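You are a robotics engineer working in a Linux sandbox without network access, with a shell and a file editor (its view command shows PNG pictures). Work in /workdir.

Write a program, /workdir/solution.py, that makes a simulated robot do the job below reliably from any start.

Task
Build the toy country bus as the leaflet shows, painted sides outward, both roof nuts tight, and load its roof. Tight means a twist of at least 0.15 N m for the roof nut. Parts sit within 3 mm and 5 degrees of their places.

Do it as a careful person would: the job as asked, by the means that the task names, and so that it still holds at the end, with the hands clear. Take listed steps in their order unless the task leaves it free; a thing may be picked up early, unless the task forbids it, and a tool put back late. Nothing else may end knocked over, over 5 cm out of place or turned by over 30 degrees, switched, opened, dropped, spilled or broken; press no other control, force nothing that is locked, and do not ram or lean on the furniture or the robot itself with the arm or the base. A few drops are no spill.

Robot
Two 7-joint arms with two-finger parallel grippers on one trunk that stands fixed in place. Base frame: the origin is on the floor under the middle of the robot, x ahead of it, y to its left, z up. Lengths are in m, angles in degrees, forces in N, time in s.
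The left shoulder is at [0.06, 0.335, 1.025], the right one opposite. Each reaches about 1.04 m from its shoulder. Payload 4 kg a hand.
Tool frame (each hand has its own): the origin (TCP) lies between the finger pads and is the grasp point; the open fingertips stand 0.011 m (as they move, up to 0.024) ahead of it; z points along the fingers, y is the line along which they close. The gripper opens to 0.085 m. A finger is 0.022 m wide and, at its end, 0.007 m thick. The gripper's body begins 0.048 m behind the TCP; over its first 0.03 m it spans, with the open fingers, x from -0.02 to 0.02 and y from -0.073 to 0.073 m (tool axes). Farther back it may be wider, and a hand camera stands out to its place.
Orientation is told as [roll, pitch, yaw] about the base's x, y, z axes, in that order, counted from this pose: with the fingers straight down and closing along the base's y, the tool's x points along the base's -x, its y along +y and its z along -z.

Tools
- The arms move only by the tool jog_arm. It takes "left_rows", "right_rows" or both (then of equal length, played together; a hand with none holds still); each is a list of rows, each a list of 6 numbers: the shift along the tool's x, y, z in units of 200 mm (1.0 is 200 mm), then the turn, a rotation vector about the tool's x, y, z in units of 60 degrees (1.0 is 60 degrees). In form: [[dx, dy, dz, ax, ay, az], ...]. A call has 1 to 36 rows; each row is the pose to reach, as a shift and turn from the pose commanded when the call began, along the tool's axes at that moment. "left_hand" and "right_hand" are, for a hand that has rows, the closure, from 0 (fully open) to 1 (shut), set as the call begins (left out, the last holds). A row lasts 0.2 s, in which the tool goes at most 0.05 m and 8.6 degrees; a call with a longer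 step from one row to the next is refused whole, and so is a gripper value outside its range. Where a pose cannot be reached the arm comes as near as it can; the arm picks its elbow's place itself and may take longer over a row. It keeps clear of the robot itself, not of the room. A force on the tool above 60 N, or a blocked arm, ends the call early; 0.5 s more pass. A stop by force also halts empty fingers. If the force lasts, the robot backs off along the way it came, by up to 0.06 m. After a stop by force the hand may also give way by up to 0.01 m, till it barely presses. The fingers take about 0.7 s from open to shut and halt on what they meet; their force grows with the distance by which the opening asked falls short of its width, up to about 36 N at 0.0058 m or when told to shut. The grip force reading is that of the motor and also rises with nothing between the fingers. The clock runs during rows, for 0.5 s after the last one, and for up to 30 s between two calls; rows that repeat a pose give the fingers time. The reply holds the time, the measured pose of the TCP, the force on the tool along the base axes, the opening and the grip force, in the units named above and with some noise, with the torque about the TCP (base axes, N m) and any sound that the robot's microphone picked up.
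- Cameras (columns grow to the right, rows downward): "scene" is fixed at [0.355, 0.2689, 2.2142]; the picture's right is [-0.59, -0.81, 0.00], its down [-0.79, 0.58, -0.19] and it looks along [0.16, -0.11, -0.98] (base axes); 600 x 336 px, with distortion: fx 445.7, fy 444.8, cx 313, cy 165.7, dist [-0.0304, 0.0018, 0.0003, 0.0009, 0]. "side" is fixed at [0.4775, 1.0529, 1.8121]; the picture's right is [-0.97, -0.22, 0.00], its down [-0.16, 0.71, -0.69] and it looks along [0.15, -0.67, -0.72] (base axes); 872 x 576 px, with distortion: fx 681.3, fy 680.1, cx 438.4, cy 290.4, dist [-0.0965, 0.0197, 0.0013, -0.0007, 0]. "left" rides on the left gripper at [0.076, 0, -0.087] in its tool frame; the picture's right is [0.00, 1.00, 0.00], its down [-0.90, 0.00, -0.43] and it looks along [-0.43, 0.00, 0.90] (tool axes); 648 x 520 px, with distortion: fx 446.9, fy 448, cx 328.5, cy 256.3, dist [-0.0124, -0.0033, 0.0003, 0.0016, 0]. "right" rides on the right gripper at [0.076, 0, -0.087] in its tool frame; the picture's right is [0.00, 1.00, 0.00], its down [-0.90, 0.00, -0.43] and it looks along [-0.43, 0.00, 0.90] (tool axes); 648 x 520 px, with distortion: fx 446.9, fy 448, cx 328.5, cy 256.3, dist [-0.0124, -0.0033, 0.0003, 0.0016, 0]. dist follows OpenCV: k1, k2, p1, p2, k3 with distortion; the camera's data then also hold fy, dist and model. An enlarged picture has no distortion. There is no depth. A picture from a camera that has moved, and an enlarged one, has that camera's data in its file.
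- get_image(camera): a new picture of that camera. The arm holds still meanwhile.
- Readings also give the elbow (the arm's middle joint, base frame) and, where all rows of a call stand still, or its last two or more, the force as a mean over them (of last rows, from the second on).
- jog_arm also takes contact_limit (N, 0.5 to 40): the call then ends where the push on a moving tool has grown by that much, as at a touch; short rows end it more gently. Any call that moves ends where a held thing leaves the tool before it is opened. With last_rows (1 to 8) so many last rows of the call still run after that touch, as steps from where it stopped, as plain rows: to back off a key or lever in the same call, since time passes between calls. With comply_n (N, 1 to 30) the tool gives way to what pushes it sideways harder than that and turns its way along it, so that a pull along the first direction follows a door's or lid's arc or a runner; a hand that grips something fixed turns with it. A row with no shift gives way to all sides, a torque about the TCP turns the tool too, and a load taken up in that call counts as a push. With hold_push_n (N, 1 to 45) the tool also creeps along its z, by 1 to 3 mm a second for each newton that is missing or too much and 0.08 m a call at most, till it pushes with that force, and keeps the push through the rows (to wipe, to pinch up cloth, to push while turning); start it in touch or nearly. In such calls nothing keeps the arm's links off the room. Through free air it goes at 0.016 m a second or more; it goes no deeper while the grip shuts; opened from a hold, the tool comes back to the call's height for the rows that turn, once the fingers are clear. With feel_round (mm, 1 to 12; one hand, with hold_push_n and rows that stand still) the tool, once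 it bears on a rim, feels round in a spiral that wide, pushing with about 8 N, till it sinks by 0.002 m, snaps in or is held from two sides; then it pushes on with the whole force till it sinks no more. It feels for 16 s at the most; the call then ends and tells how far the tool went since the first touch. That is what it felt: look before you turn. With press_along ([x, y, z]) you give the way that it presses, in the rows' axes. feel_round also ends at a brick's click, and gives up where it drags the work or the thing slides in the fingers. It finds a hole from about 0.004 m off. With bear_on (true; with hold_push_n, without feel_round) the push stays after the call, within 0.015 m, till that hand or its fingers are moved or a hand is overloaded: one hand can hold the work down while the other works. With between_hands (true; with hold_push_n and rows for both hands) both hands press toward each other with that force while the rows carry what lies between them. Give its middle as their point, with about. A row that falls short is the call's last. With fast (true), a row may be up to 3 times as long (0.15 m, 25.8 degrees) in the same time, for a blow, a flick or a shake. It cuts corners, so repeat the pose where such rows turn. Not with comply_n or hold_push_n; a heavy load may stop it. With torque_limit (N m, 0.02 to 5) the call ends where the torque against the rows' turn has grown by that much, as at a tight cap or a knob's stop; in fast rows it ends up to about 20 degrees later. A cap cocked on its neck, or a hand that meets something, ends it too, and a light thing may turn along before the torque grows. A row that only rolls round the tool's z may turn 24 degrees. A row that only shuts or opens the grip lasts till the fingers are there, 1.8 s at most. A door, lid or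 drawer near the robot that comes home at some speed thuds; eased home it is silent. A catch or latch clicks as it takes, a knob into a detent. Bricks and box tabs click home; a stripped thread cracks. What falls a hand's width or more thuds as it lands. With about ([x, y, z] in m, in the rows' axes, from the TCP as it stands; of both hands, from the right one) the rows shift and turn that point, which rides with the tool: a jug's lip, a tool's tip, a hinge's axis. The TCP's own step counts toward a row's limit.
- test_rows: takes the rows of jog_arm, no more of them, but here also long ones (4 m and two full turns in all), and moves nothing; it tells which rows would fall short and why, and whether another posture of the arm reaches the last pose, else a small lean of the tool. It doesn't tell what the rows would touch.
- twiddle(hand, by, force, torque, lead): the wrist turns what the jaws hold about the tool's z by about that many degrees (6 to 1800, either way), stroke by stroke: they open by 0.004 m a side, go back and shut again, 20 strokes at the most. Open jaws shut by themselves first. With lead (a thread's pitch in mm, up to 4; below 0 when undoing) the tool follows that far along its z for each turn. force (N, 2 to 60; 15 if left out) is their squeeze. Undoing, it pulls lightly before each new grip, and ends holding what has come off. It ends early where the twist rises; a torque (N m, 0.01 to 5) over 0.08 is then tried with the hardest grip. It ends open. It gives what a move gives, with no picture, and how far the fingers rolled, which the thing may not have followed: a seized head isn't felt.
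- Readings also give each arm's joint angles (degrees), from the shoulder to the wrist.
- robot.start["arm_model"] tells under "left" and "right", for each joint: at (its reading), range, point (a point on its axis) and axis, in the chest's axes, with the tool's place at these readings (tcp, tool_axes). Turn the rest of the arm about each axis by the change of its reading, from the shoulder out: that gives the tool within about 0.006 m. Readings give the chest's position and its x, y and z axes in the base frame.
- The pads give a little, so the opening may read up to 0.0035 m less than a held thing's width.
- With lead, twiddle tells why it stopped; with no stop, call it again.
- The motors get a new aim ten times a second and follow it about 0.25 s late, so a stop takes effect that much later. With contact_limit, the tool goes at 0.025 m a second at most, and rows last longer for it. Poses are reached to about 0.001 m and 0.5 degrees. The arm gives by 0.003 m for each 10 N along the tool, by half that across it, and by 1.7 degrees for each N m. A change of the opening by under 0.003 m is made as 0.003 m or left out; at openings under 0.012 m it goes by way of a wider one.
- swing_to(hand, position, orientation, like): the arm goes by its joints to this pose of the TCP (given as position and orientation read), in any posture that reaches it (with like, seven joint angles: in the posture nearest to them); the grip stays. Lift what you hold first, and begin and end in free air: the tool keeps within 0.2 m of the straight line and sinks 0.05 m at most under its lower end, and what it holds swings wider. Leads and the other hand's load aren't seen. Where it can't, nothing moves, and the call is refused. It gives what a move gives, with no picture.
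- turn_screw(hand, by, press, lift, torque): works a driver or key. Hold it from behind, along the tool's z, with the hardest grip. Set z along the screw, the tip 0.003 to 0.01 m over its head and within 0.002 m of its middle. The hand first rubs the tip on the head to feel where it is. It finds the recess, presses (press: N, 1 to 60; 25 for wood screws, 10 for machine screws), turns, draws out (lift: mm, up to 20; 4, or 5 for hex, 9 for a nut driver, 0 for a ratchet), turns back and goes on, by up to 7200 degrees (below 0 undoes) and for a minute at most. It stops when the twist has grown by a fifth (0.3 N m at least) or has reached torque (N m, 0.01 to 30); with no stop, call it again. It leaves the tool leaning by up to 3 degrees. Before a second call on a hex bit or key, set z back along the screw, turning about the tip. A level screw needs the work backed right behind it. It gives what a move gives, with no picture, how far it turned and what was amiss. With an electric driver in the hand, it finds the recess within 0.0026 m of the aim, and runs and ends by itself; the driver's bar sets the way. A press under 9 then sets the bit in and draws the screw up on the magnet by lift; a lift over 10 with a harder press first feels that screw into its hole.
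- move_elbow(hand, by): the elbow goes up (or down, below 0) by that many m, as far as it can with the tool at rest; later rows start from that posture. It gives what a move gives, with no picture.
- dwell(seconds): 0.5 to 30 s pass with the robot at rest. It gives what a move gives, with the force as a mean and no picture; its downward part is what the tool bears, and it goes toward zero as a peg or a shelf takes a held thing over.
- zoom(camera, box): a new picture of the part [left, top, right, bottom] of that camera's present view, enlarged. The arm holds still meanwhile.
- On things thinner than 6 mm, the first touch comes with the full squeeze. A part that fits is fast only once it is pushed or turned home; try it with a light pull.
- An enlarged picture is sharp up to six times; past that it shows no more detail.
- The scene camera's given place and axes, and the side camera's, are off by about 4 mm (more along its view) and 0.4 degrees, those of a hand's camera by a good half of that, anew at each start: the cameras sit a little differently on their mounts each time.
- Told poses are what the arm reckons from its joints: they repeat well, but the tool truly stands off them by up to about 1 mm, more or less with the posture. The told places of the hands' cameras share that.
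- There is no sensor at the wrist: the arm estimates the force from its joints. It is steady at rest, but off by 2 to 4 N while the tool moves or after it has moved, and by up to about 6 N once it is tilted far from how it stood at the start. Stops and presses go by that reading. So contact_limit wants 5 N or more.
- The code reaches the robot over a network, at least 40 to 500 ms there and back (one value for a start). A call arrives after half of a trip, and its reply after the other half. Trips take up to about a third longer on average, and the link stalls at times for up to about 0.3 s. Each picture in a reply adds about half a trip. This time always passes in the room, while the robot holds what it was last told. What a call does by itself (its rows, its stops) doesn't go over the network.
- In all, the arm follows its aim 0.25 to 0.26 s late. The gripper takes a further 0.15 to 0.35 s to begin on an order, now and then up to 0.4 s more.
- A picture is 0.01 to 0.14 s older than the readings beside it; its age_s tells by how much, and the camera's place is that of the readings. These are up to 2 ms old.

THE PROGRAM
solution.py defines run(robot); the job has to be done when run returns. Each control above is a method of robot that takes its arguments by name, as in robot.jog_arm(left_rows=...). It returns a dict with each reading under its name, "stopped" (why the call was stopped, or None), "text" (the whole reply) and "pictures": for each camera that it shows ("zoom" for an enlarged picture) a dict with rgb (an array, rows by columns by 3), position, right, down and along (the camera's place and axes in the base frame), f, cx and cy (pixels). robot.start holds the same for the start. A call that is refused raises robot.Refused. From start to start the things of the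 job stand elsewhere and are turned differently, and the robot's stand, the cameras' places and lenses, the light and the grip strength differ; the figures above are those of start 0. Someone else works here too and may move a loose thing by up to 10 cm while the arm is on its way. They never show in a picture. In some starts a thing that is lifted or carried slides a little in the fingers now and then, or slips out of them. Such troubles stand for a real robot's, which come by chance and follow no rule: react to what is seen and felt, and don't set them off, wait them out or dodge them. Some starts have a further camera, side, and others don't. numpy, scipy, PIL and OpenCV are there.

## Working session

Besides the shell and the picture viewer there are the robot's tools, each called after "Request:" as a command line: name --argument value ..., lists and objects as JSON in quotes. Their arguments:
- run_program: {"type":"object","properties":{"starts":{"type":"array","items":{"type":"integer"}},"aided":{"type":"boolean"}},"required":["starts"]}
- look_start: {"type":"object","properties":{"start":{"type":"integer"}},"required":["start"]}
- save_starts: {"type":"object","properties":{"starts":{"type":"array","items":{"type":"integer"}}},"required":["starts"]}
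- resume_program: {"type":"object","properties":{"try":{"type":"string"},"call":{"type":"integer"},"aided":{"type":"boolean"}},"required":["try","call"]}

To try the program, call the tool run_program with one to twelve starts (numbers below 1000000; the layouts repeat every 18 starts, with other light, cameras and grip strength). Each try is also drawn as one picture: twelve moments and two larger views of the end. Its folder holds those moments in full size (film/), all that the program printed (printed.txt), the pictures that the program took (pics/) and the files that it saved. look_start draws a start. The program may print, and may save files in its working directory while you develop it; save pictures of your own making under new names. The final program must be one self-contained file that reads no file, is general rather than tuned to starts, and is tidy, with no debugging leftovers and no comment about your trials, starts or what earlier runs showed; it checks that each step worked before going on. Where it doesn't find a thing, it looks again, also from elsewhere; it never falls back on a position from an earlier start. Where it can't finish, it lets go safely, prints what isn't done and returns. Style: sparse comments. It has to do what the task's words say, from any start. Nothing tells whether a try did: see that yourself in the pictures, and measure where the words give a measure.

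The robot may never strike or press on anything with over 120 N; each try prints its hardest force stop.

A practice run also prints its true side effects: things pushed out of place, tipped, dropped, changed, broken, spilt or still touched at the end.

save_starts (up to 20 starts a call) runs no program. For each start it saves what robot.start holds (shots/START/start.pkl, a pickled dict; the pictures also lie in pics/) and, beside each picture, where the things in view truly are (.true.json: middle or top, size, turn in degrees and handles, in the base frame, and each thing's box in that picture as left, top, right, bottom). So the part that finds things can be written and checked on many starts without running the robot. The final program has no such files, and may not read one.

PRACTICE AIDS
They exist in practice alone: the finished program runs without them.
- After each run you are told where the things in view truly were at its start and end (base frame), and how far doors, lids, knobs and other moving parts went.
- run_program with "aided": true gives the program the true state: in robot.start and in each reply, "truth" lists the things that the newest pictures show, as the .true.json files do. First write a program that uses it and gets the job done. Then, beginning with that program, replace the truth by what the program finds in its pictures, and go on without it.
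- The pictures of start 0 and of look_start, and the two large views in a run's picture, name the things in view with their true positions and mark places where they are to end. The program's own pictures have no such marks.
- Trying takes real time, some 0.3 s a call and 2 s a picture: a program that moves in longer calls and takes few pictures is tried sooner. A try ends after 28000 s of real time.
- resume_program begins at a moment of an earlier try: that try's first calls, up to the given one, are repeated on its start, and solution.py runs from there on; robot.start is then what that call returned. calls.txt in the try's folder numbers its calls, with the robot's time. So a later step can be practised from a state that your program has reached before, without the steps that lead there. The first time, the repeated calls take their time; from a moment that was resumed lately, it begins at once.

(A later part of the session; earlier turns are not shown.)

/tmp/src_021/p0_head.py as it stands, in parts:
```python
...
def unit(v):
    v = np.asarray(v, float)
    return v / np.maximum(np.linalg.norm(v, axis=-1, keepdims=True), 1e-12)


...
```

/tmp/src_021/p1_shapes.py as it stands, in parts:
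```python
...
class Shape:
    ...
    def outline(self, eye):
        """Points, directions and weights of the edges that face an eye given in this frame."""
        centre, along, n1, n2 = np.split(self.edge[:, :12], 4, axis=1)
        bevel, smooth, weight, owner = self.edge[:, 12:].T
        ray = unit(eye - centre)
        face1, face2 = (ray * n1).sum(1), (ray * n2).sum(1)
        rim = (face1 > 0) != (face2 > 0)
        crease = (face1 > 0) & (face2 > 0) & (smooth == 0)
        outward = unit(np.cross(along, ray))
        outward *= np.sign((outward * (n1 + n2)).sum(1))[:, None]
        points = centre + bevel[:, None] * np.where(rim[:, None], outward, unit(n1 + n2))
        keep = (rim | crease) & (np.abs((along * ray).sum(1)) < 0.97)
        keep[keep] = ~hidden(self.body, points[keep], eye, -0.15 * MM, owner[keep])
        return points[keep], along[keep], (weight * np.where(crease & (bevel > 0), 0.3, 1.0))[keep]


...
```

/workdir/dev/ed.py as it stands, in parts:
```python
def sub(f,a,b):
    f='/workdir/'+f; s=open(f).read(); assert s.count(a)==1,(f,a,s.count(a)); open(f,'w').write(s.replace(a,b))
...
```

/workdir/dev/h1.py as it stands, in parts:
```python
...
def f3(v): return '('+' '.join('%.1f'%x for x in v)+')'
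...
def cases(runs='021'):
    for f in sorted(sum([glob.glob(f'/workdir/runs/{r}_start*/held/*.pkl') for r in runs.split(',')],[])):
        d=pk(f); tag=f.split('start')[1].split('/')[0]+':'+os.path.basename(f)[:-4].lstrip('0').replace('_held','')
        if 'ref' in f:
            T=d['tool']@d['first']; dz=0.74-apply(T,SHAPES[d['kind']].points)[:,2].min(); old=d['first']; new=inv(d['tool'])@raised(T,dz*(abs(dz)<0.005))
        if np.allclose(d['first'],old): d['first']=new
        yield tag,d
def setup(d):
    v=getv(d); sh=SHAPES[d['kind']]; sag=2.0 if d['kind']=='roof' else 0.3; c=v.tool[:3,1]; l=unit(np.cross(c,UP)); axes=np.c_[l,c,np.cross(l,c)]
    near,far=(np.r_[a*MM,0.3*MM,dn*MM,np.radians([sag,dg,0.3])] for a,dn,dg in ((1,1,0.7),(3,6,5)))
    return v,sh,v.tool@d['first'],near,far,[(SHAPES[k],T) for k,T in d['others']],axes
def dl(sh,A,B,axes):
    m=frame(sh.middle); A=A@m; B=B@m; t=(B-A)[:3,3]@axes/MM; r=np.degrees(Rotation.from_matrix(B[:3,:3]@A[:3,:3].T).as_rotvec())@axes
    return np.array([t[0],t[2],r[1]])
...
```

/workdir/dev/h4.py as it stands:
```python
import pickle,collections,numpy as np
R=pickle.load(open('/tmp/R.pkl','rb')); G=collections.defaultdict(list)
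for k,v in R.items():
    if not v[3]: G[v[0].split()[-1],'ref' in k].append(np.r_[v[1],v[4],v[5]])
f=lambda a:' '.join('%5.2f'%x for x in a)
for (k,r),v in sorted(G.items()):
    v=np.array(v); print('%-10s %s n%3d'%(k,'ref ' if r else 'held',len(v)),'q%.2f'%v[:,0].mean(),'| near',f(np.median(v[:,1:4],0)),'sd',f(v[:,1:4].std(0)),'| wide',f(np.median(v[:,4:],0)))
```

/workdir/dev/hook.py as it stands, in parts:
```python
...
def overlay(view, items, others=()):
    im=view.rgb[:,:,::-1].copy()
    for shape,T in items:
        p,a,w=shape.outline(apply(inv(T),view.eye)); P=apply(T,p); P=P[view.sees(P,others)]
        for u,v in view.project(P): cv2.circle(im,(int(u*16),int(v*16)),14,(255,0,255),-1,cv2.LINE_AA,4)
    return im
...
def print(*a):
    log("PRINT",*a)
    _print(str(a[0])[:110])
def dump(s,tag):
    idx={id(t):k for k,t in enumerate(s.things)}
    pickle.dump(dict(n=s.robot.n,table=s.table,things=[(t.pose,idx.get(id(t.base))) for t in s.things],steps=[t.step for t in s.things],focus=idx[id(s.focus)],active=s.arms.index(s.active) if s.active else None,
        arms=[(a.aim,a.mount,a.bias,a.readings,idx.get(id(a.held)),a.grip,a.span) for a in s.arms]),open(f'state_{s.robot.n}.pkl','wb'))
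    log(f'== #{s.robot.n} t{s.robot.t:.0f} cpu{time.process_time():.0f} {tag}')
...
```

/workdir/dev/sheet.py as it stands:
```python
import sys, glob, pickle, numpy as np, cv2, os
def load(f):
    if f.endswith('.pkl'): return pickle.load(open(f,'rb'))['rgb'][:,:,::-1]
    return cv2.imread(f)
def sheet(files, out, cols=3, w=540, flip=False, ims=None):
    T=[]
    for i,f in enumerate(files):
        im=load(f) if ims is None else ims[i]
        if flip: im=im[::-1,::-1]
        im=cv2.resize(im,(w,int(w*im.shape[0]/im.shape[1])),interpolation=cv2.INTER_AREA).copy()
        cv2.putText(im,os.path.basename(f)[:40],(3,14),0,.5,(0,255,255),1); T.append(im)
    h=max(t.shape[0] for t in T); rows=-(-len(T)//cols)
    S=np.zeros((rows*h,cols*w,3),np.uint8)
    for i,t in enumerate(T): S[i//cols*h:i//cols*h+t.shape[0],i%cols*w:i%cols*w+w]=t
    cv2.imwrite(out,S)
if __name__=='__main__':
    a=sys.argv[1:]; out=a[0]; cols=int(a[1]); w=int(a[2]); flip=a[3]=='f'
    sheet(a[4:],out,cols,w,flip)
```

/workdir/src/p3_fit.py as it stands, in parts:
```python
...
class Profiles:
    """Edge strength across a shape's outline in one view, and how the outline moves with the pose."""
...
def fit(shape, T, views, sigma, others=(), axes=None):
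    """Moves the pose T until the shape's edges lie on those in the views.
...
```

View /workdir/v/s.jpg

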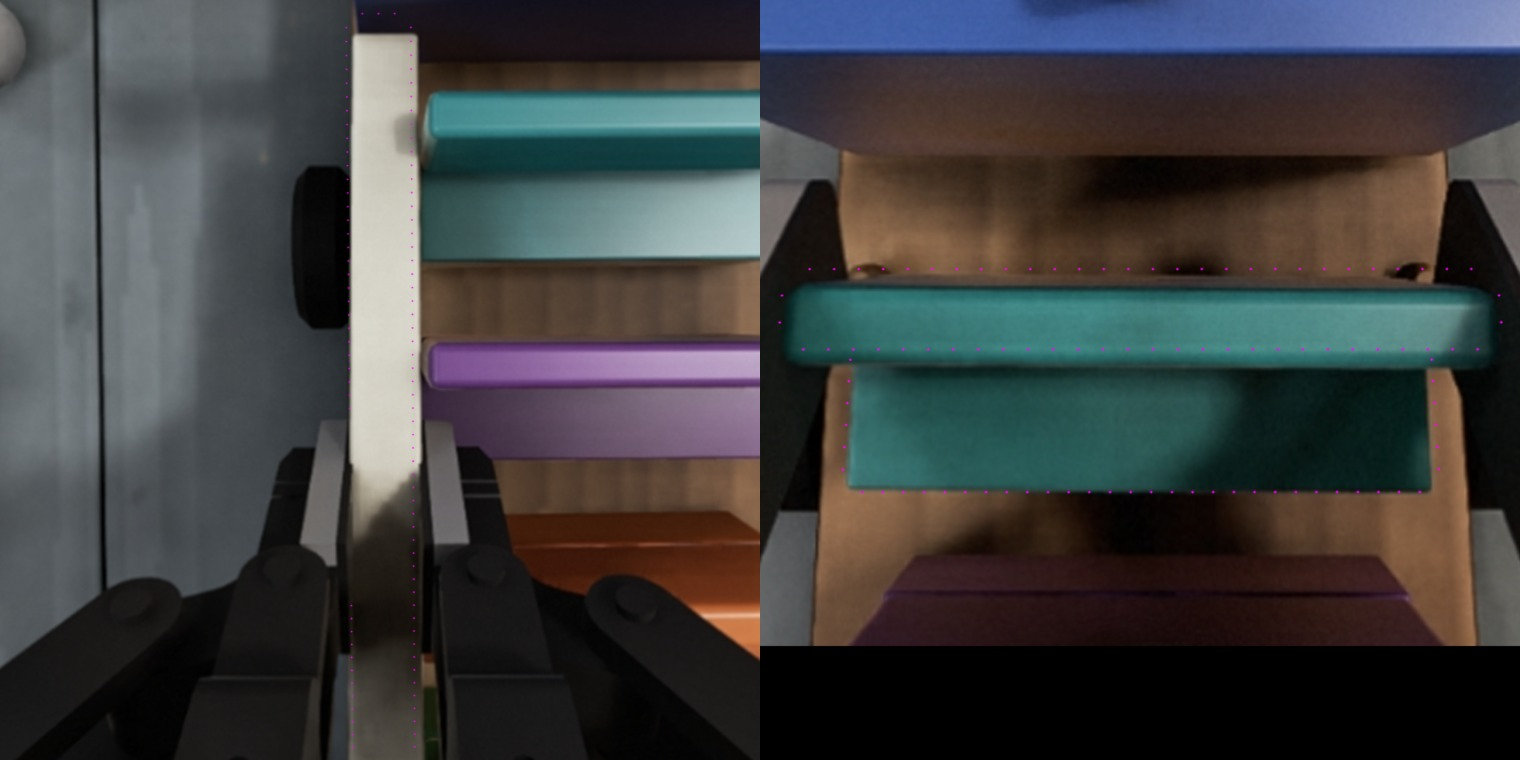

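```bash
cd /workdir/dev; export OMP_NUM_THREADS=1 OPENBLAS_NUM_THREADS=1; cat > h5.py <<'E'
from h1 import *
want=sys.argv[2].split(','); ims=[]
for tag,d in cases(sys.argv[1]):
    if tag in want:
        v,sh,T,near,far,oth,axes=setup(d); k=3.0; row=[]
        c=fit(sh,T,[v],near,oth,axes); w=fit(sh,T,[v],far,oth,axes)
        print(tag,'near q%.2f e%.0f'%c[1:],f3(dl(sh,T,c.pose,axes)),'wide q%.2f e%.0f'%w[1:],f3(dl(sh,T,w.pose,axes)))
        for U in (T,c.pose,w.pose):
            a=overlay(v,[(sh,U)],k,25,oth); row.append(cv2.resize(a,(600,600),interpolation=cv2.INTER_AREA)[130:470])
        ims.append(np.hstack(row))
cv2.imwrite('/workdir/v/s.jpg',np.vstack(ims),[1,92])
E
ls ../runs/021_start136/held | tr '\n' ' ' | grep -o "02[12][0-9]_[a-z]*" | tr '\n' ' '; python3 h5.py 021 136:222_ref,136:223_ref,136:221_ref,136:226,136:233
```

```text
0217_ref 0221_held 0224_held 0226_held 0229_held 136:226 near q0.78 e126 (0.1 -0.4 0.6) wide q0.93 e179 (2.0 -9.7 1.5)
136:233 near q0.77 e126 (0.1 -0.4 0.6) wide q0.94 e182 (1.7 -7.7 1.4)
```

View /workdir/v/s.jpg

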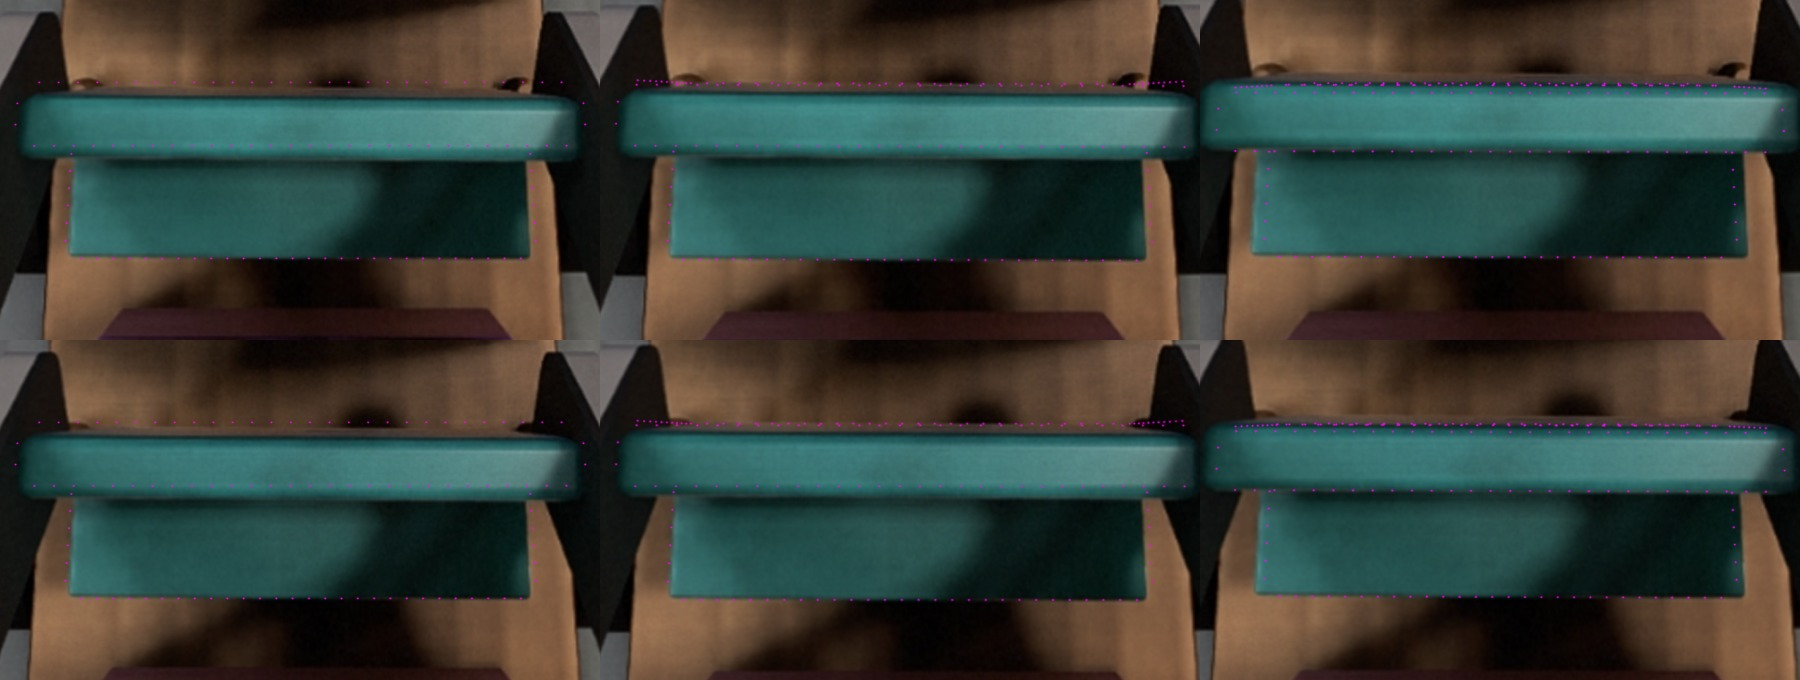

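```bash
cd /workdir/dev; export OMP_NUM_THREADS=1 OPENBLAS_NUM_THREADS=1; python3 - <<'E'
from ed import *
sub('p1_shapes.py',"""        return points[keep], along[keep], (weight * np.where(crease & (bevel > 0), 0.3, 1.0))[keep]
""","""        facing = np.where(smooth, 1.0, np.minimum(np.maximum(face1, face2) / 0.25, 1.0))
        return points[keep], along[keep], (weight * facing * np.where(crease & (bevel > 0), 0.3, 1.0))[keep]
""")
E
cat ed.py; python3 h5.py 021 136:217_ref,136:221,136:226,136:233
```

```text
def sub(f,a,b):
    f='/workdir/'+f; s=open(f).read(); assert s.count(a)==1,(f,a,s.count(a)); open(f,'w').write(s.replace(a,b))
def between(f,a,b,new):
    f='/workdir/'+f; s=open(f).read(); i=s.index(a); j=s.index(b,i+1) if b else len(s); open(f,'w').write(s[:i]+new+s[j:])
136:217_ref near q0.93 e100 (0.7 -0.2 0.2) wide q0.92 e100 (0.7 -0.2 0.2)
136:221 near q0.79 e126 (0.1 -0.4 0.6) wide q0.84 e100 (2.3 -3.3 -0.8)
136:226 near q0.78 e126 (0.1 -0.4 0.6) wide q0.93 e179 (2.0 -9.7 1.5)
136:233 near q0.77 e126 (0.1 -0.4 0.6) wide q0.94 e182 (1.7 -7.7 1.4)Traceback (most recent call last):
  File "<stdin>", line 2, in <module>
  File "/workdir/dev/ed.py", line 2, in sub
    f='/workdir/'+f; s=open(f).read(); assert s.count(a)==1,(f,a,s.count(a)); open(f,'w').write(s.replace(a,b))
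                       ~~~~^^^
FileNotFoundError: [Errno 2] No such file or directory: '/workdir/p1_shapes.py'
```

View /workdir/v/s.jpg

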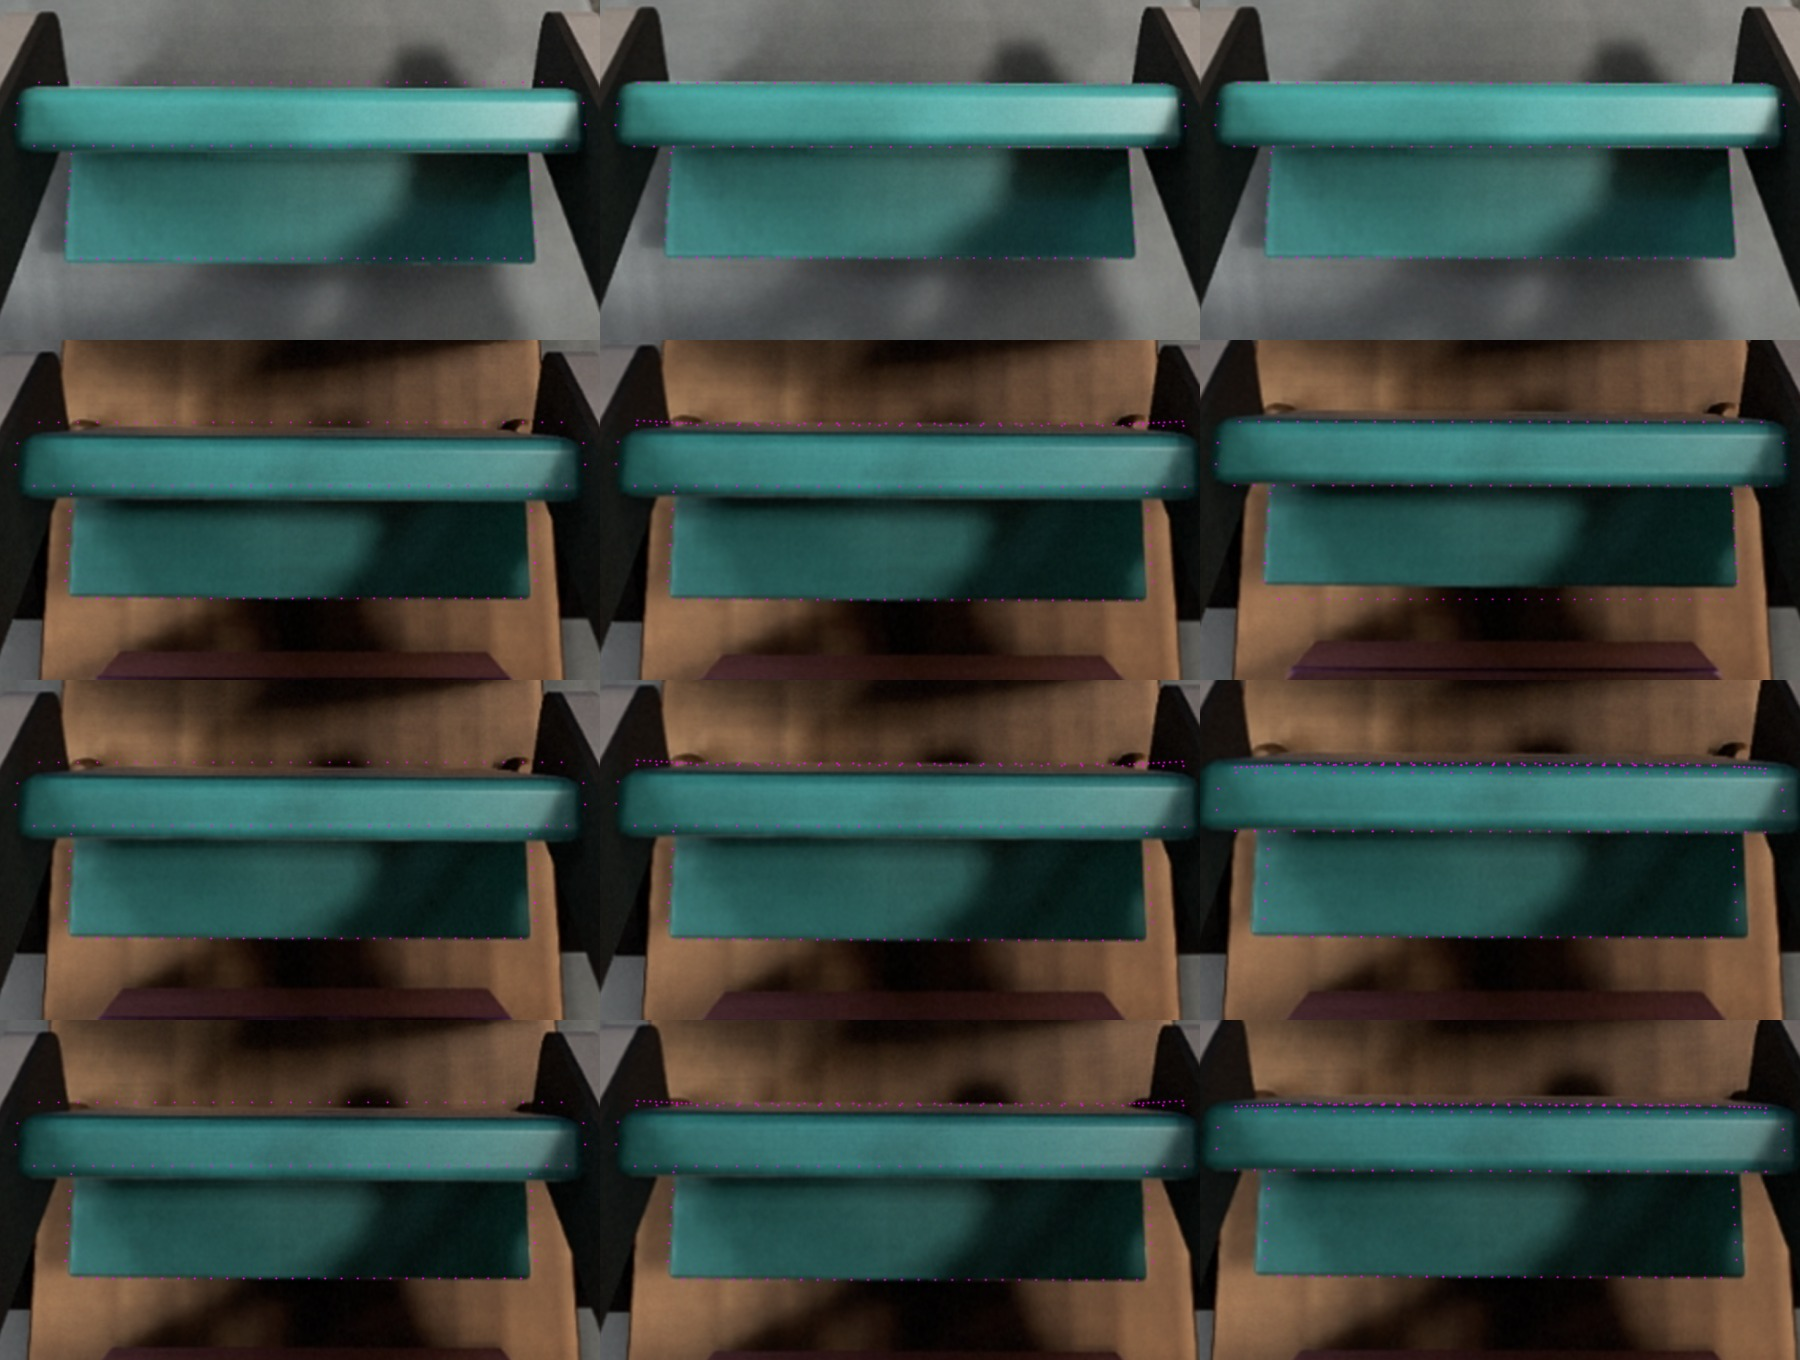

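```bash
cd /workdir/dev; export OMP_NUM_THREADS=1 OPENBLAS_NUM_THREADS=1; python3 - <<'E'
from ed import *
sub('src/p1_shapes.py',"""        return points[keep], along[keep], (weight * np.where(crease & (bevel > 0), 0.3, 1.0))[keep]
""","""        facing = np.where(smooth, 1.0, np.minimum(np.maximum(face1, face2) / 0.25, 1.0))
        return points[keep], along[keep], (weight * facing * np.where(crease & (bevel > 0), 0.3, 1.0))[keep]
""")
E
python3 h5.py 021 136:217_ref,136:221,136:226,136:233; cp /tmp/R.pkl /tmp/R_old.pkl; python3 h1.py 021 v;  python3 h4.py
```

```text
136:217_ref near q0.93 e100 (0.7 -0.2 0.2) wide q0.92 e100 (0.7 -0.2 0.2)
136:221 near q0.82 e81 (0.3 -1.4 0.5) wide q0.90 e118 (0.4 -0.4 3.2)
136:226 near q0.82 e80 (0.3 -1.4 0.5) wide q0.88 e114 (1.6 -7.2 1.8)
136:233 near q0.81 e81 (0.2 -0.9 0.5) wide q0.91 e115 (1.6 -7.1 1.5)
126:95 tailboard q0.83>0.96 WIN (-0.0 -5.4 1.1)
126:98 tailboard q0.80>0.95 WIN (-0.3 -5.9 1.8)
126:473 ladder q0.82>0.94 WIN (0.4 -5.2 -0.8)
126:484 ladder q0.83>0.91 WIN (0.2 -4.8 -0.4)
126:491 ladder q0.82>0.91 WIN (0.2 -5.0 -0.7)
126:501 ladder q0.84>0.92 WIN (0.2 -5.0 -0.6)
126:505 ladder q0.84>0.92 WIN (0.5 -5.0 -0.9)
126:512 ladder q0.82>0.92 WIN (0.4 -5.4 -0.5)
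126:533 ladder q0.84>0.92 WIN (0.1 -4.9 0.0)
126:536 ladder q0.83>0.91 WIN (0.3 -4.6 -1.4)
126:540 ladder q0.80>0.92 WIN (0.2 -4.5 -1.3)
130:322 board q0.82>0.97 WIN (-1.7 -1.1 -7.1)
130:326 board q0.80>0.93 WIN (-1.3 -2.7 -15.5)
130:338 board q0.75>0.91 WIN (4.9 10.9 -5.5)
130:342 board q0.70>0.82  (-0.3 7.6 -3.8)
130:350 board q0.70>0.82 WIN (1.4 8.6 -5.3)
130:368 board q0.75>0.93 WIN (-0.2 9.5 -2.7)
130:627 churn q0.72>0.74  (-0.8 1.5 -0.2)
133:539 churn q0.72>0.75  (-1.3 1.7 -0.4)
133:542 churn q0.71>0.75  (-1.3 1.7 -0.4)
136:221 teal seat q0.82>0.90 WIN (0.4 -0.4 3.2)
136:224 teal seat q0.83>0.92 WIN (1.5 -7.5 1.7)
136:226 teal seat q0.82>0.88 WIN (1.6 -7.2 1.8)
136:229 teal seat q0.82>0.88 WIN (1.5 -6.7 1.7)
136:233 teal seat q0.81>0.91 WIN (1.6 -7.1 1.5)
632
board      held n 41 q0.96 | near  0.00 -0.22 -0.00 sd  0.12  0.37  0.12 | wide -0.00 -0.60  0.13
board      ref  n 24 q0.98 | near  0.00 -0.24 -0.02 sd  0.03  0.23  0.08 | wide -0.00 -0.66  0.12
bonnet     held n 18 q0.92 | near  0.03  0.92  0.09 sd  0.58  0.99  0.21 | wide -0.02  0.95  0.08
bonnet     ref  n  6 q0.93 | near  0.05  0.88 -0.01 sd  0.55  0.96  0.19 | wide -0.03  0.97  0.01
churn      held n 19 q0.79 | near -0.27  0.55 -0.04 sd  0.43  0.32  0.18 | wide -0.79  1.54 -0.28
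churn      ref  n  7 q0.83 | near -0.21  0.39 -0.15 sd  0.63  0.15  0.14 | wide -0.82  1.37 -0.33
crest      held n 27 q0.90 | near  0.30 -0.19  0.02 sd  0.29  0.47  0.14 | wide  1.17 -3.47  1.23
crest      ref  n  6 q0.93 | near  0.29 -0.37 -0.06 sd  0.31  0.10  0.15 | wide  1.01 -1.56  0.25
grille     held n 20 q0.84 | near -0.09 -0.92  0.19 sd  0.24  0.68  0.30 | wide  0.61 -1.25  1.28
grille     ref  n  6 q0.84 | near -0.16 -0.74  0.08 sd  0.43  0.60  0.24 | wide  0.44 -1.25  0.72
ladder     held n 81 q0.85 | near -0.05 -0.47 -0.02 sd  0.50  0.54  0.40 | wide  0.32 -0.50 -1.24
ladder     ref  n  7 q0.86 | near  0.16 -0.49 -0.11 sd  0.23  0.15  0.37 | wide  0.69 -0.44 -1.21
nut        held n 31 q0.96 | near  0.01  0.35 -0.11 sd  0.34  0.26  0.07 | wide -0.12  0.68 -0.61
nut        ref  n 20 q0.95 | near  0.00  0.43 -0.14 sd  0.30  0.30  0.07 | wide -0.19  0.93 -0.75
oranges    held n 21 q0.79 | near -0.03 -0.67  0.04 sd  0.42  0.44  0.23 | wide  0.08 -0.99  0.09
oranges    ref  n  7 q0.79 | near -0.01 -0.53  0.16 sd  0.18  0.35  0.10 | wide  0.05 -1.26  0.39
roof       held n 18 q0.91 | near -0.04 -0.09  0.07 sd  0.31  0.46  0.15 | wide -0.04 -0.14  0.08
roof       ref  n  6 q0.90 | near  0.02  0.39  0.08 sd  0.35  0.59  0.15 | wide -0.06  0.66  0.10
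sack       held n 26 q0.85 | near  0.31 -0.42 -0.11 sd  0.37  0.26  0.13 | wide  0.78 -0.85 -0.24
sack       ref  n 12 q0.84 | near  0.11 -0.33 -0.10 sd  0.42  0.39  0.22 | wide  0.28 -0.66 -0.11
seat       held n 84 q0.93 | near  0.15 -0.44 -0.02 sd  0.57  0.46  0.30 | wide  0.43 -1.52  0.38
seat       ref  n 25 q0.93 | near  0.29 -0.00  0.01 sd  0.59  0.53  0.30 | wide  0.50 -1.05  0.42
suitcase   held n 20 q0.94 | near  0.30 -0.67 -0.01 sd  0.29  0.27  0.10 | wide  0.66 -1.21 -0.04
suitcase   ref  n  7 q0.93 | near  0.30 -0.69 -0.02 sd  0.27  0.24  0.12 | wide  0.59 -1.40 -0.03
tailboard  held n 15 q0.92 | near  0.05 -0.51  0.00 sd  0.31  0.44  0.10 | wide  0.26 -1.93  0.78
tailboard  ref  n  6 q0.92 | near  0.10 -0.73  0.00 sd  0.28  0.33  0.11 | wide  0.01 -3.14  0.52
wheel      held n 18 q0.93 | near -0.26 -0.02  0.02 sd  0.52  0.25  0.07 | wide -0.28 -0.15  0.11
wheel      ref  n  6 q0.92 | near -0.27  0.06  0.02 sd  0.46  0.27  0.07 | wide -0.29  0.10  0.09
windscreen held n 21 q0.90 | near  0.01  0.14  0.00 sd  0.57  0.33  0.13 | wide -0.07  0.28 -0.03
windscreen ref  n  6 q0.93 | near  0.11  0.22  0.07 sd  0.47  0.31  0.17 | wide  0.51 -0.15  0.03
```

View /workdir/v/s.jpg

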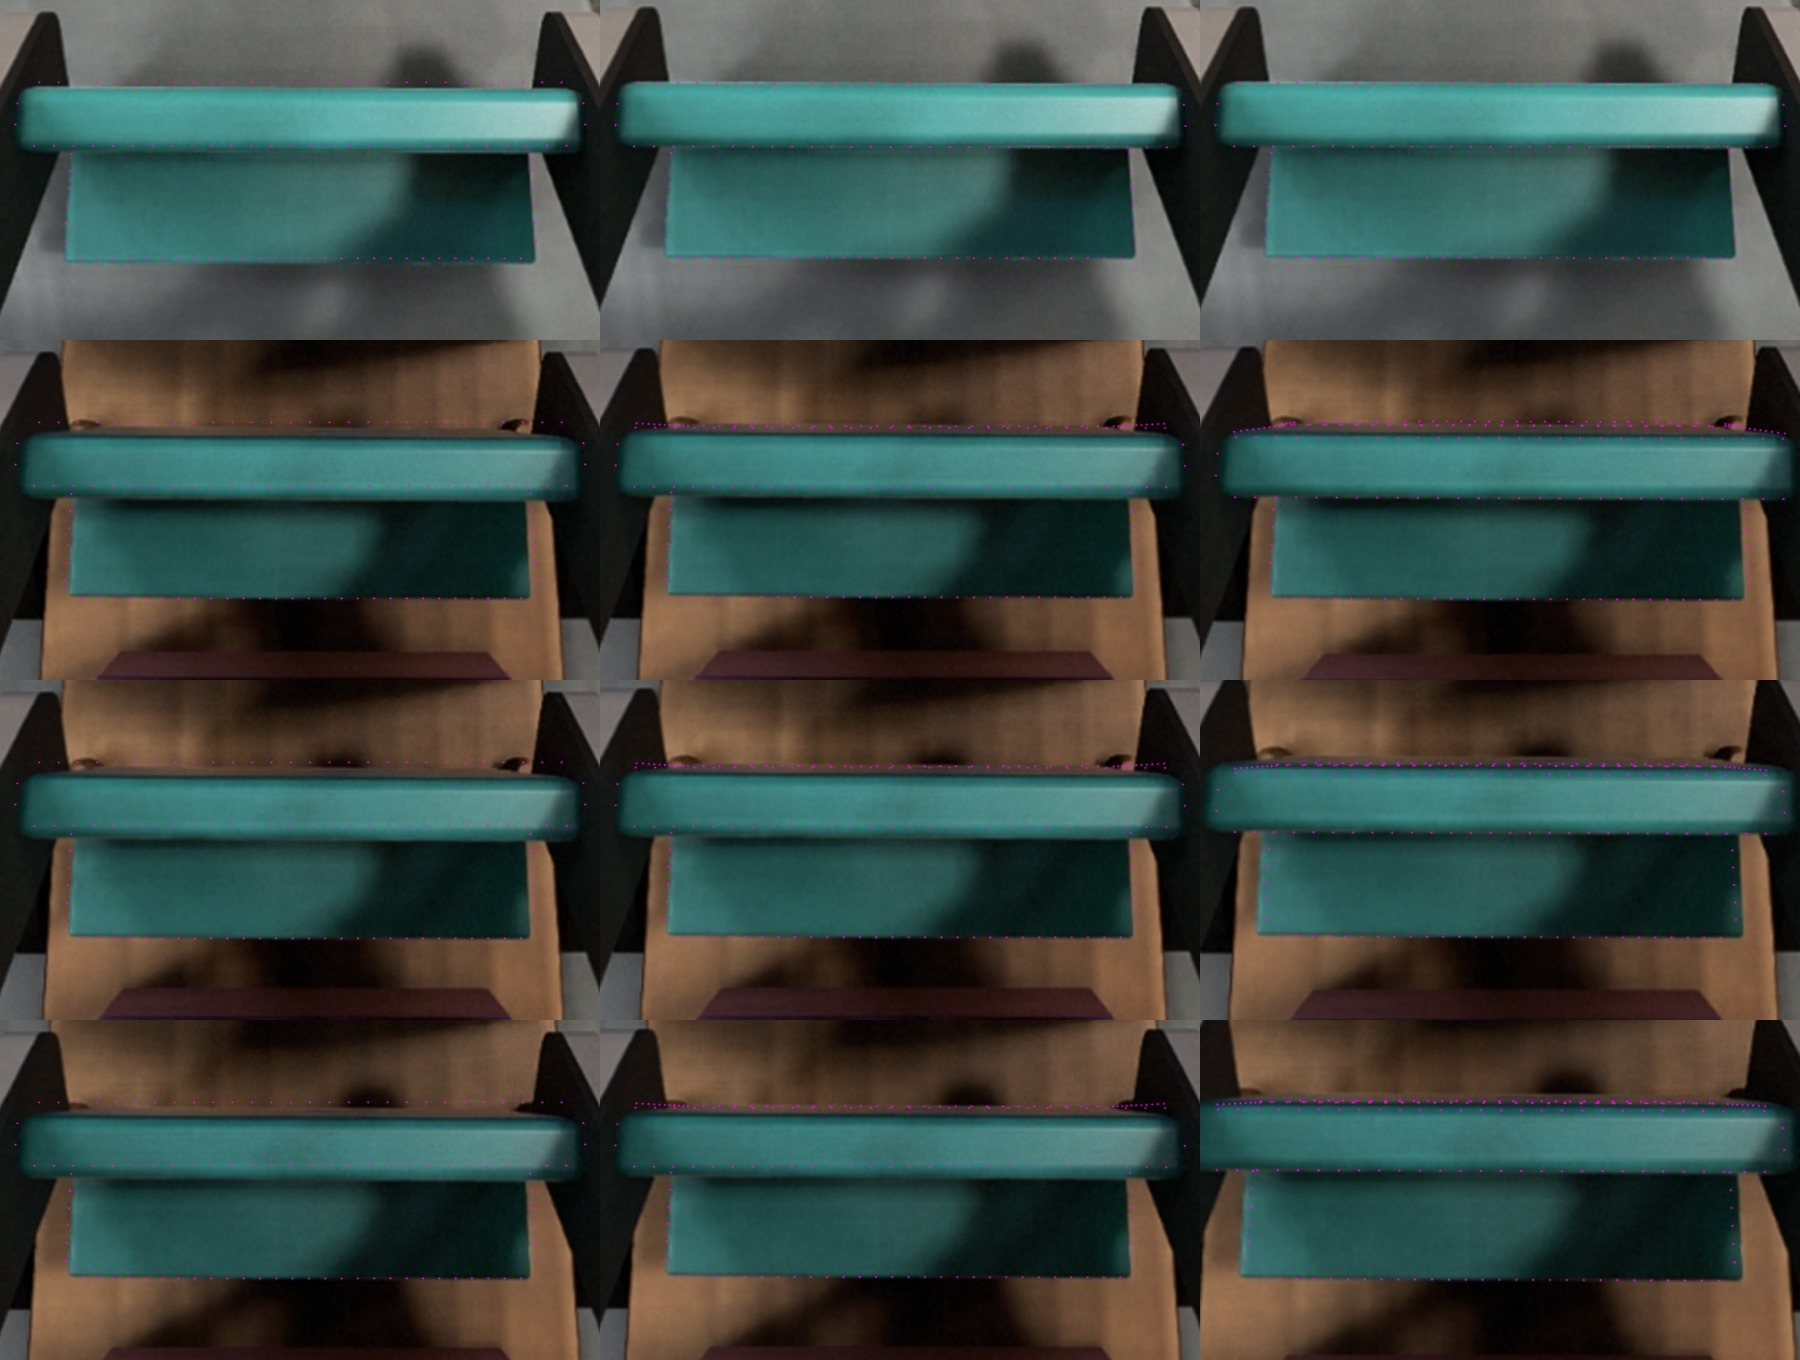

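```bash
cd /workdir/dev; export OMP_NUM_THREADS=1 OPENBLAS_NUM_THREADS=1; cat > h6.py <<'E'
import lib
from h1 import *
C0=float(sys.argv[2]); _init=Profiles.__init__
def init(s,view,shape,T,basis,sigma,others):
    _init(s,view,shape,T,basis,sigma,others)
    if s.count>4 and C0:
        U=unit(s.J[:,:3]); crowd=((U@U.T)**2)**4@s.weight
        share=s.weight/(C0+crowd); s.weight=share*s.weight.sum()/share.sum()
Profiles.__init__=init
R={}
for tag,d in cases(sys.argv[1]):
    v,sh,T,near,far,oth,axes=setup(d); c=fit(sh,T,[v],near,oth,axes); w=fit(sh,T,[v],far,oth,axes)
    gain=w.extent*(w.quality-0.6)-c.extent*(c.quality-0.6); win=w.quality>c.quality+0.05 and gain>0.06*c.extent+5
    R[tag]=(d['kind'],c.quality,w.quality,win,dl(sh,T,c.pose,axes),dl(sh,T,w.pose,axes))
    if (win or c.quality<0.72): print(tag,d['kind'],'q%.2f>%.2f'%(c.quality,w.quality),'WIN' if win else '',f3(dl(sh,T,w.pose,axes)))
pickle.dump(R,open('/tmp/R.pkl','wb'))
E
python3 h6.py 021 15; python3 h4.py | grep held
```

```text
126:95 tailboard q0.79>0.93 WIN (-0.1 -5.3 1.2)
126:98 tailboard q0.75>0.94 WIN (-0.1 -5.5 1.5)
126:473 ladder q0.81>0.93 WIN (0.4 -5.4 -0.6)
126:479 ladder q0.82>0.91 WIN (-0.2 -4.3 -0.1)
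126:484 ladder q0.83>0.91 WIN (0.2 -4.8 -0.4)
126:505 ladder q0.83>0.93 WIN (0.5 -5.2 -0.7)
126:512 ladder q0.81>0.91 WIN (0.4 -5.4 -0.4)
126:529 ladder q0.82>0.92 WIN (0.2 -5.0 0.0)
126:533 ladder q0.84>0.92 WIN (0.0 -4.9 0.0)
126:536 ladder q0.82>0.91 WIN (0.2 -4.5 -1.4)
126:540 ladder q0.80>0.92 WIN (0.2 -4.5 -1.3)
126:543 ladder q0.83>0.91 WIN (-0.2 -4.7 -0.2)
130:186_ref green seat q0.74>0.87 WIN (2.2 -6.0 3.9)
130:193 green seat q0.86>0.93 WIN (1.7 -3.6 1.7)
130:350 board q0.69>0.74  (0.1 3.0 -1.7)
130:368 board q0.75>0.93 WIN (-0.2 9.5 -2.7)
133:599_ref sack q0.71>0.71  (1.6 -3.8 1.2)
139:761_ref sack q0.72>0.71  (1.8 -4.4 1.7)
board      held n 45 q0.94 | near  0.00 -0.21  0.00 sd  0.60  0.43  0.14 | wide -0.00 -0.60  0.11
bonnet     held n 18 q0.91 | near  0.13  0.71 -0.00 sd  0.59  0.94  0.22 | wide  0.11  0.73 -0.11
churn      held n 19 q0.79 | near -0.27  0.62 -0.05 sd  0.44  0.33  0.19 | wide -0.65  1.66 -0.31
crest      held n 27 q0.93 | near  0.36 -0.21  0.23 sd  0.35  0.92  0.30 | wide  0.51 -2.06 -0.60
grille     held n 20 q0.81 | near  0.05 -0.94  0.07 sd  0.37  0.71  0.23 | wide  0.82 -1.16  1.12
ladder     held n 80 q0.85 | near -0.09 -0.51 -0.04 sd  0.47  0.50  0.42 | wide  0.24 -0.58 -1.27
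nut        held n 31 q0.96 | near  0.01  0.35 -0.10 sd  0.34  0.26  0.07 | wide -0.13  0.67 -0.63
oranges    held n 21 q0.79 | near -0.02 -0.64  0.05 sd  0.43  0.45  0.25 | wide  0.05 -0.94  0.44
roof       held n 18 q0.89 | near -0.02 -0.12  0.07 sd  0.33  0.51  0.14 | wide -0.01 -0.16  0.09
sack       held n 26 q0.83 | near  0.46 -0.65 -0.08 sd  0.38  0.29  0.11 | wide  0.95 -1.22 -0.19
seat       held n 88 q0.92 | near  0.28 -0.73 -0.02 sd  0.66  0.84  0.26 | wide  0.48 -1.54  0.10
suitcase   held n 20 q0.94 | near  0.31 -0.68 -0.00 sd  0.30  0.28  0.11 | wide  0.62 -1.14 -0.00
tailboard  held n 15 q0.92 | near  0.02 -0.40  0.01 sd  0.41  0.60  0.09 | wide -0.26 -1.72  0.74
wheel      held n 18 q0.93 | near -0.26 -0.03  0.02 sd  0.51  0.25  0.06 | wide -0.28 -0.15  0.11
windscreen held n 21 q0.88 | near  0.25  0.23 -0.02 sd  0.53  0.84  0.37 | wide  1.07 -0.86 -0.23
```

```bash
cd /workdir; for r in runs/020_start* runs/021_start*; do echo "=== $r"; awk '/^== .* ladder$/{p=1} /^== .* crest$/{p=0} p' $r/log.txt | grep -E "take|lower_home|misfit check|PRINT|gripped" | cut -c1-150 | awk '/lower_home/{printf "%s%s ", $3,$4; next} {print}'; done
```

```text
=== runs/020_start104
 #490 t1407 take ladder m3.1 right w38 o50 at (5.0 0.0 97.5) yaw 72>92 lean (4.7 -1.6) ease 110 95 from (623.7 -396.9) to (648.1 -181.7)
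   #497 gripped 38.1 (-0.3 0.0 -0.2)(0.0 -0.1 0.0)
(6.90.8) (1.20.9)      misfit check (0.0 1.0)
=== runs/020_start113
 #647 t1395 take ladder m3.1 right w38 o50 at (7.5 0.0 95.5) yaw 118>92 lean (8.8 4.6) ease 138 102 from (567.3 -380.0) to (644.5 -176.1)
   #654 gripped 38.1 (0.3 0.0 -0.1)(0.0 0.1 0.0)
(0.51.3)      misfit check (-0.2 0.7)
=== runs/020_start117
 #433 t1126 take ladder m3.1 right w38 o50 at (5.0 0.0 97.5) yaw 111>91 lean (4.6 1.8) ease 142 97 from (597.8 -387.7) to (645.0 -183.0)
   #440 gripped 38.1 (-0.1 0.0 -0.2)(0.0 -0.1 0.0)
(0.21.0)      misfit check (-0.0 1.3)
=== runs/020_start119
 #521 t1256 take ladder m3.1 right w38 o50 at (7.5 0.0 95.5) yaw 105>92 lean (9.7 2.6) ease 132 97 from (608.1 -377.1) to (648.8 -179.8)
   #528 gripped 37.9 (-0.0 0.0 -0.0)(0.0 0.0 0.0)
(7.00.5) (6.50.6) (7.20.3) (0.80.5)      misfit check (0.1 1.5)
=== runs/020_start120
 #447 t1105 take ladder m3.1 right w38 o50 at (5.0 0.0 97.5) yaw 96>91 lean (5.0 0.5) ease 155 93 from (583.7 -375.6) to (649.5 -179.5)
   #454 gripped 38.0 (0.0 0.0 -0.5)(0.0 -0.1 0.0)
(5.92.1) (7.20.8) (7.41.3) (7.41.2) (7.30.3) (6.90.6) (7.30.9) (7.10.6) PRINT Trouble: the ladder did not go onto its pegs.
 #531 t1241 take ladder m3.1 right w38 o50 at (5.0 0.0 97.5) yaw 270>90 lean (-5.0 0.0) ease 139 94 from (603.2 -356.4) to (648.9 -181.0)
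   #538 gripped 38.0 (-0.1 0.0 -0.2)(0.0 0.2 0.0)
(7.00.8) (6.70.4) (6.60.6) (0.41.8)      misfit check (-0.3 1.3)
=== runs/020_start124
 #429 t1023 take ladder m3.1 right w38 o50 at (5.0 0.0 97.5) yaw 123>91 lean (4.2 2.7) ease 148 98 from (577.1 -364.8) to (644.4 -180.1)
   #436 gripped 38.1 (-0.6 0.0 -0.4)(0.0 -0.2 0.0)
(6.90.4) (7.40.6) (7.10.9) (0.90.9)      misfit check (0.1 1.3)
=== runs/021_start126
 #461 t1091 take ladder m3.1 right w38 o50 at (5.0 0.0 97.5) yaw 94>91 lean (5.0 0.4) ease 161 91 from (568.6 -368.8) to (648.9 -179.5)
   #468 gripped 38.1 (-0.5 0.0 -0.2)(0.0 -0.1 0.0)
(14.24.2) (7.40.3) (7.70.3) (5.23.0) (7.30.6) (8.33.6) (7.20.3) (3.63.1)      misfit check (0.2 1.1)
=== runs/021_start127
 #483 t1161 take ladder m3.1 right w38 o50 at (7.5 0.0 95.5) yaw 117>91 lean (9.0 4.5) ease 129 100 from (593.2 -378.3) to (648.7 -182.1)
   #490 gripped 38.1 (-0.2 0.0 -0.6)(0.0 -0.1 0.0)
(6.81.0) (1.00.7)      misfit check (-0.3 1.2)
=== runs/021_start130
 #513 t1074 take ladder m3.1 right w38 o50 at (5.0 0.0 97.5) yaw 56>91 lean (4.2 -2.8) ease 49 91 from (587.2 -356.9) to (649.9 -177.7)
   #520 gripped 38.0 (-0.4 0.0 -0.5)(0.0 -0.0 0.0)
(5.51.4) (6.80.2) (6.91.0) (1.10.8)      misfit check (-0.2 1.1)
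=== runs/021_start133
 #459 t996 take ladder m3.1 right w38 o50 at (7.5 0.0 95.5) yaw 76>91 lean (9.7 -2.5) ease 118 101 from (599.4 -355.8) to (648.1 -178.0)
   #466 gripped 38.0 (0.2 0.0 -0.9)(0.0 0.0 0.0)
(-0.11.5)      misfit check (-0.1 1.4)
=== runs/021_start136
 #442 t1048 take ladder m3.1 right w38 o50 at (7.5 0.0 95.5) yaw 63>90 lean (8.9 -4.6) ease 86 102 from (654.7 -388.5) to (648.0 -181.1)
   #449 gripped 38.1 (0.2 0.0 -0.0)(0.0 0.1 0.0)
(8.21.4) (7.61.1) (8.70.6) (1.00.5)      misfit check (0.2 0.7)
=== runs/021_start139
 #518 t1203 take ladder m3.1 right w38 o50 at (7.5 0.0 95.5) yaw 68>91 lean (9.2 -3.8) ease 87 99 from (625.9 -339.4) to (648.6 -181.3)
   #526 gripped 38.1 (-0.3 0.0 0.0)(0.0 -0.1 0.0)
(7.70.8) (7.40.2) (7.00.9) (5.80.2) (7.00.3) (6.90.3) (7.00.4) (5.31.0) (7.30.9) (7.00.6) PRINT Trouble: the ladder did not go onto its pegs.
 #625 t1347 take ladder m3.1 right w38 o50 at (5.0 0.0 97.5) yaw 269>90 lean (-5.0 0.1) ease 140 94 from (604.2 -355.2) to (647.3 -181.4)
   #632 gripped 38.1 (-0.9 0.0 -0.1)(0.0 -0.1 0.0)
(2.20.3)      misfit check (0.0 1.4)
```

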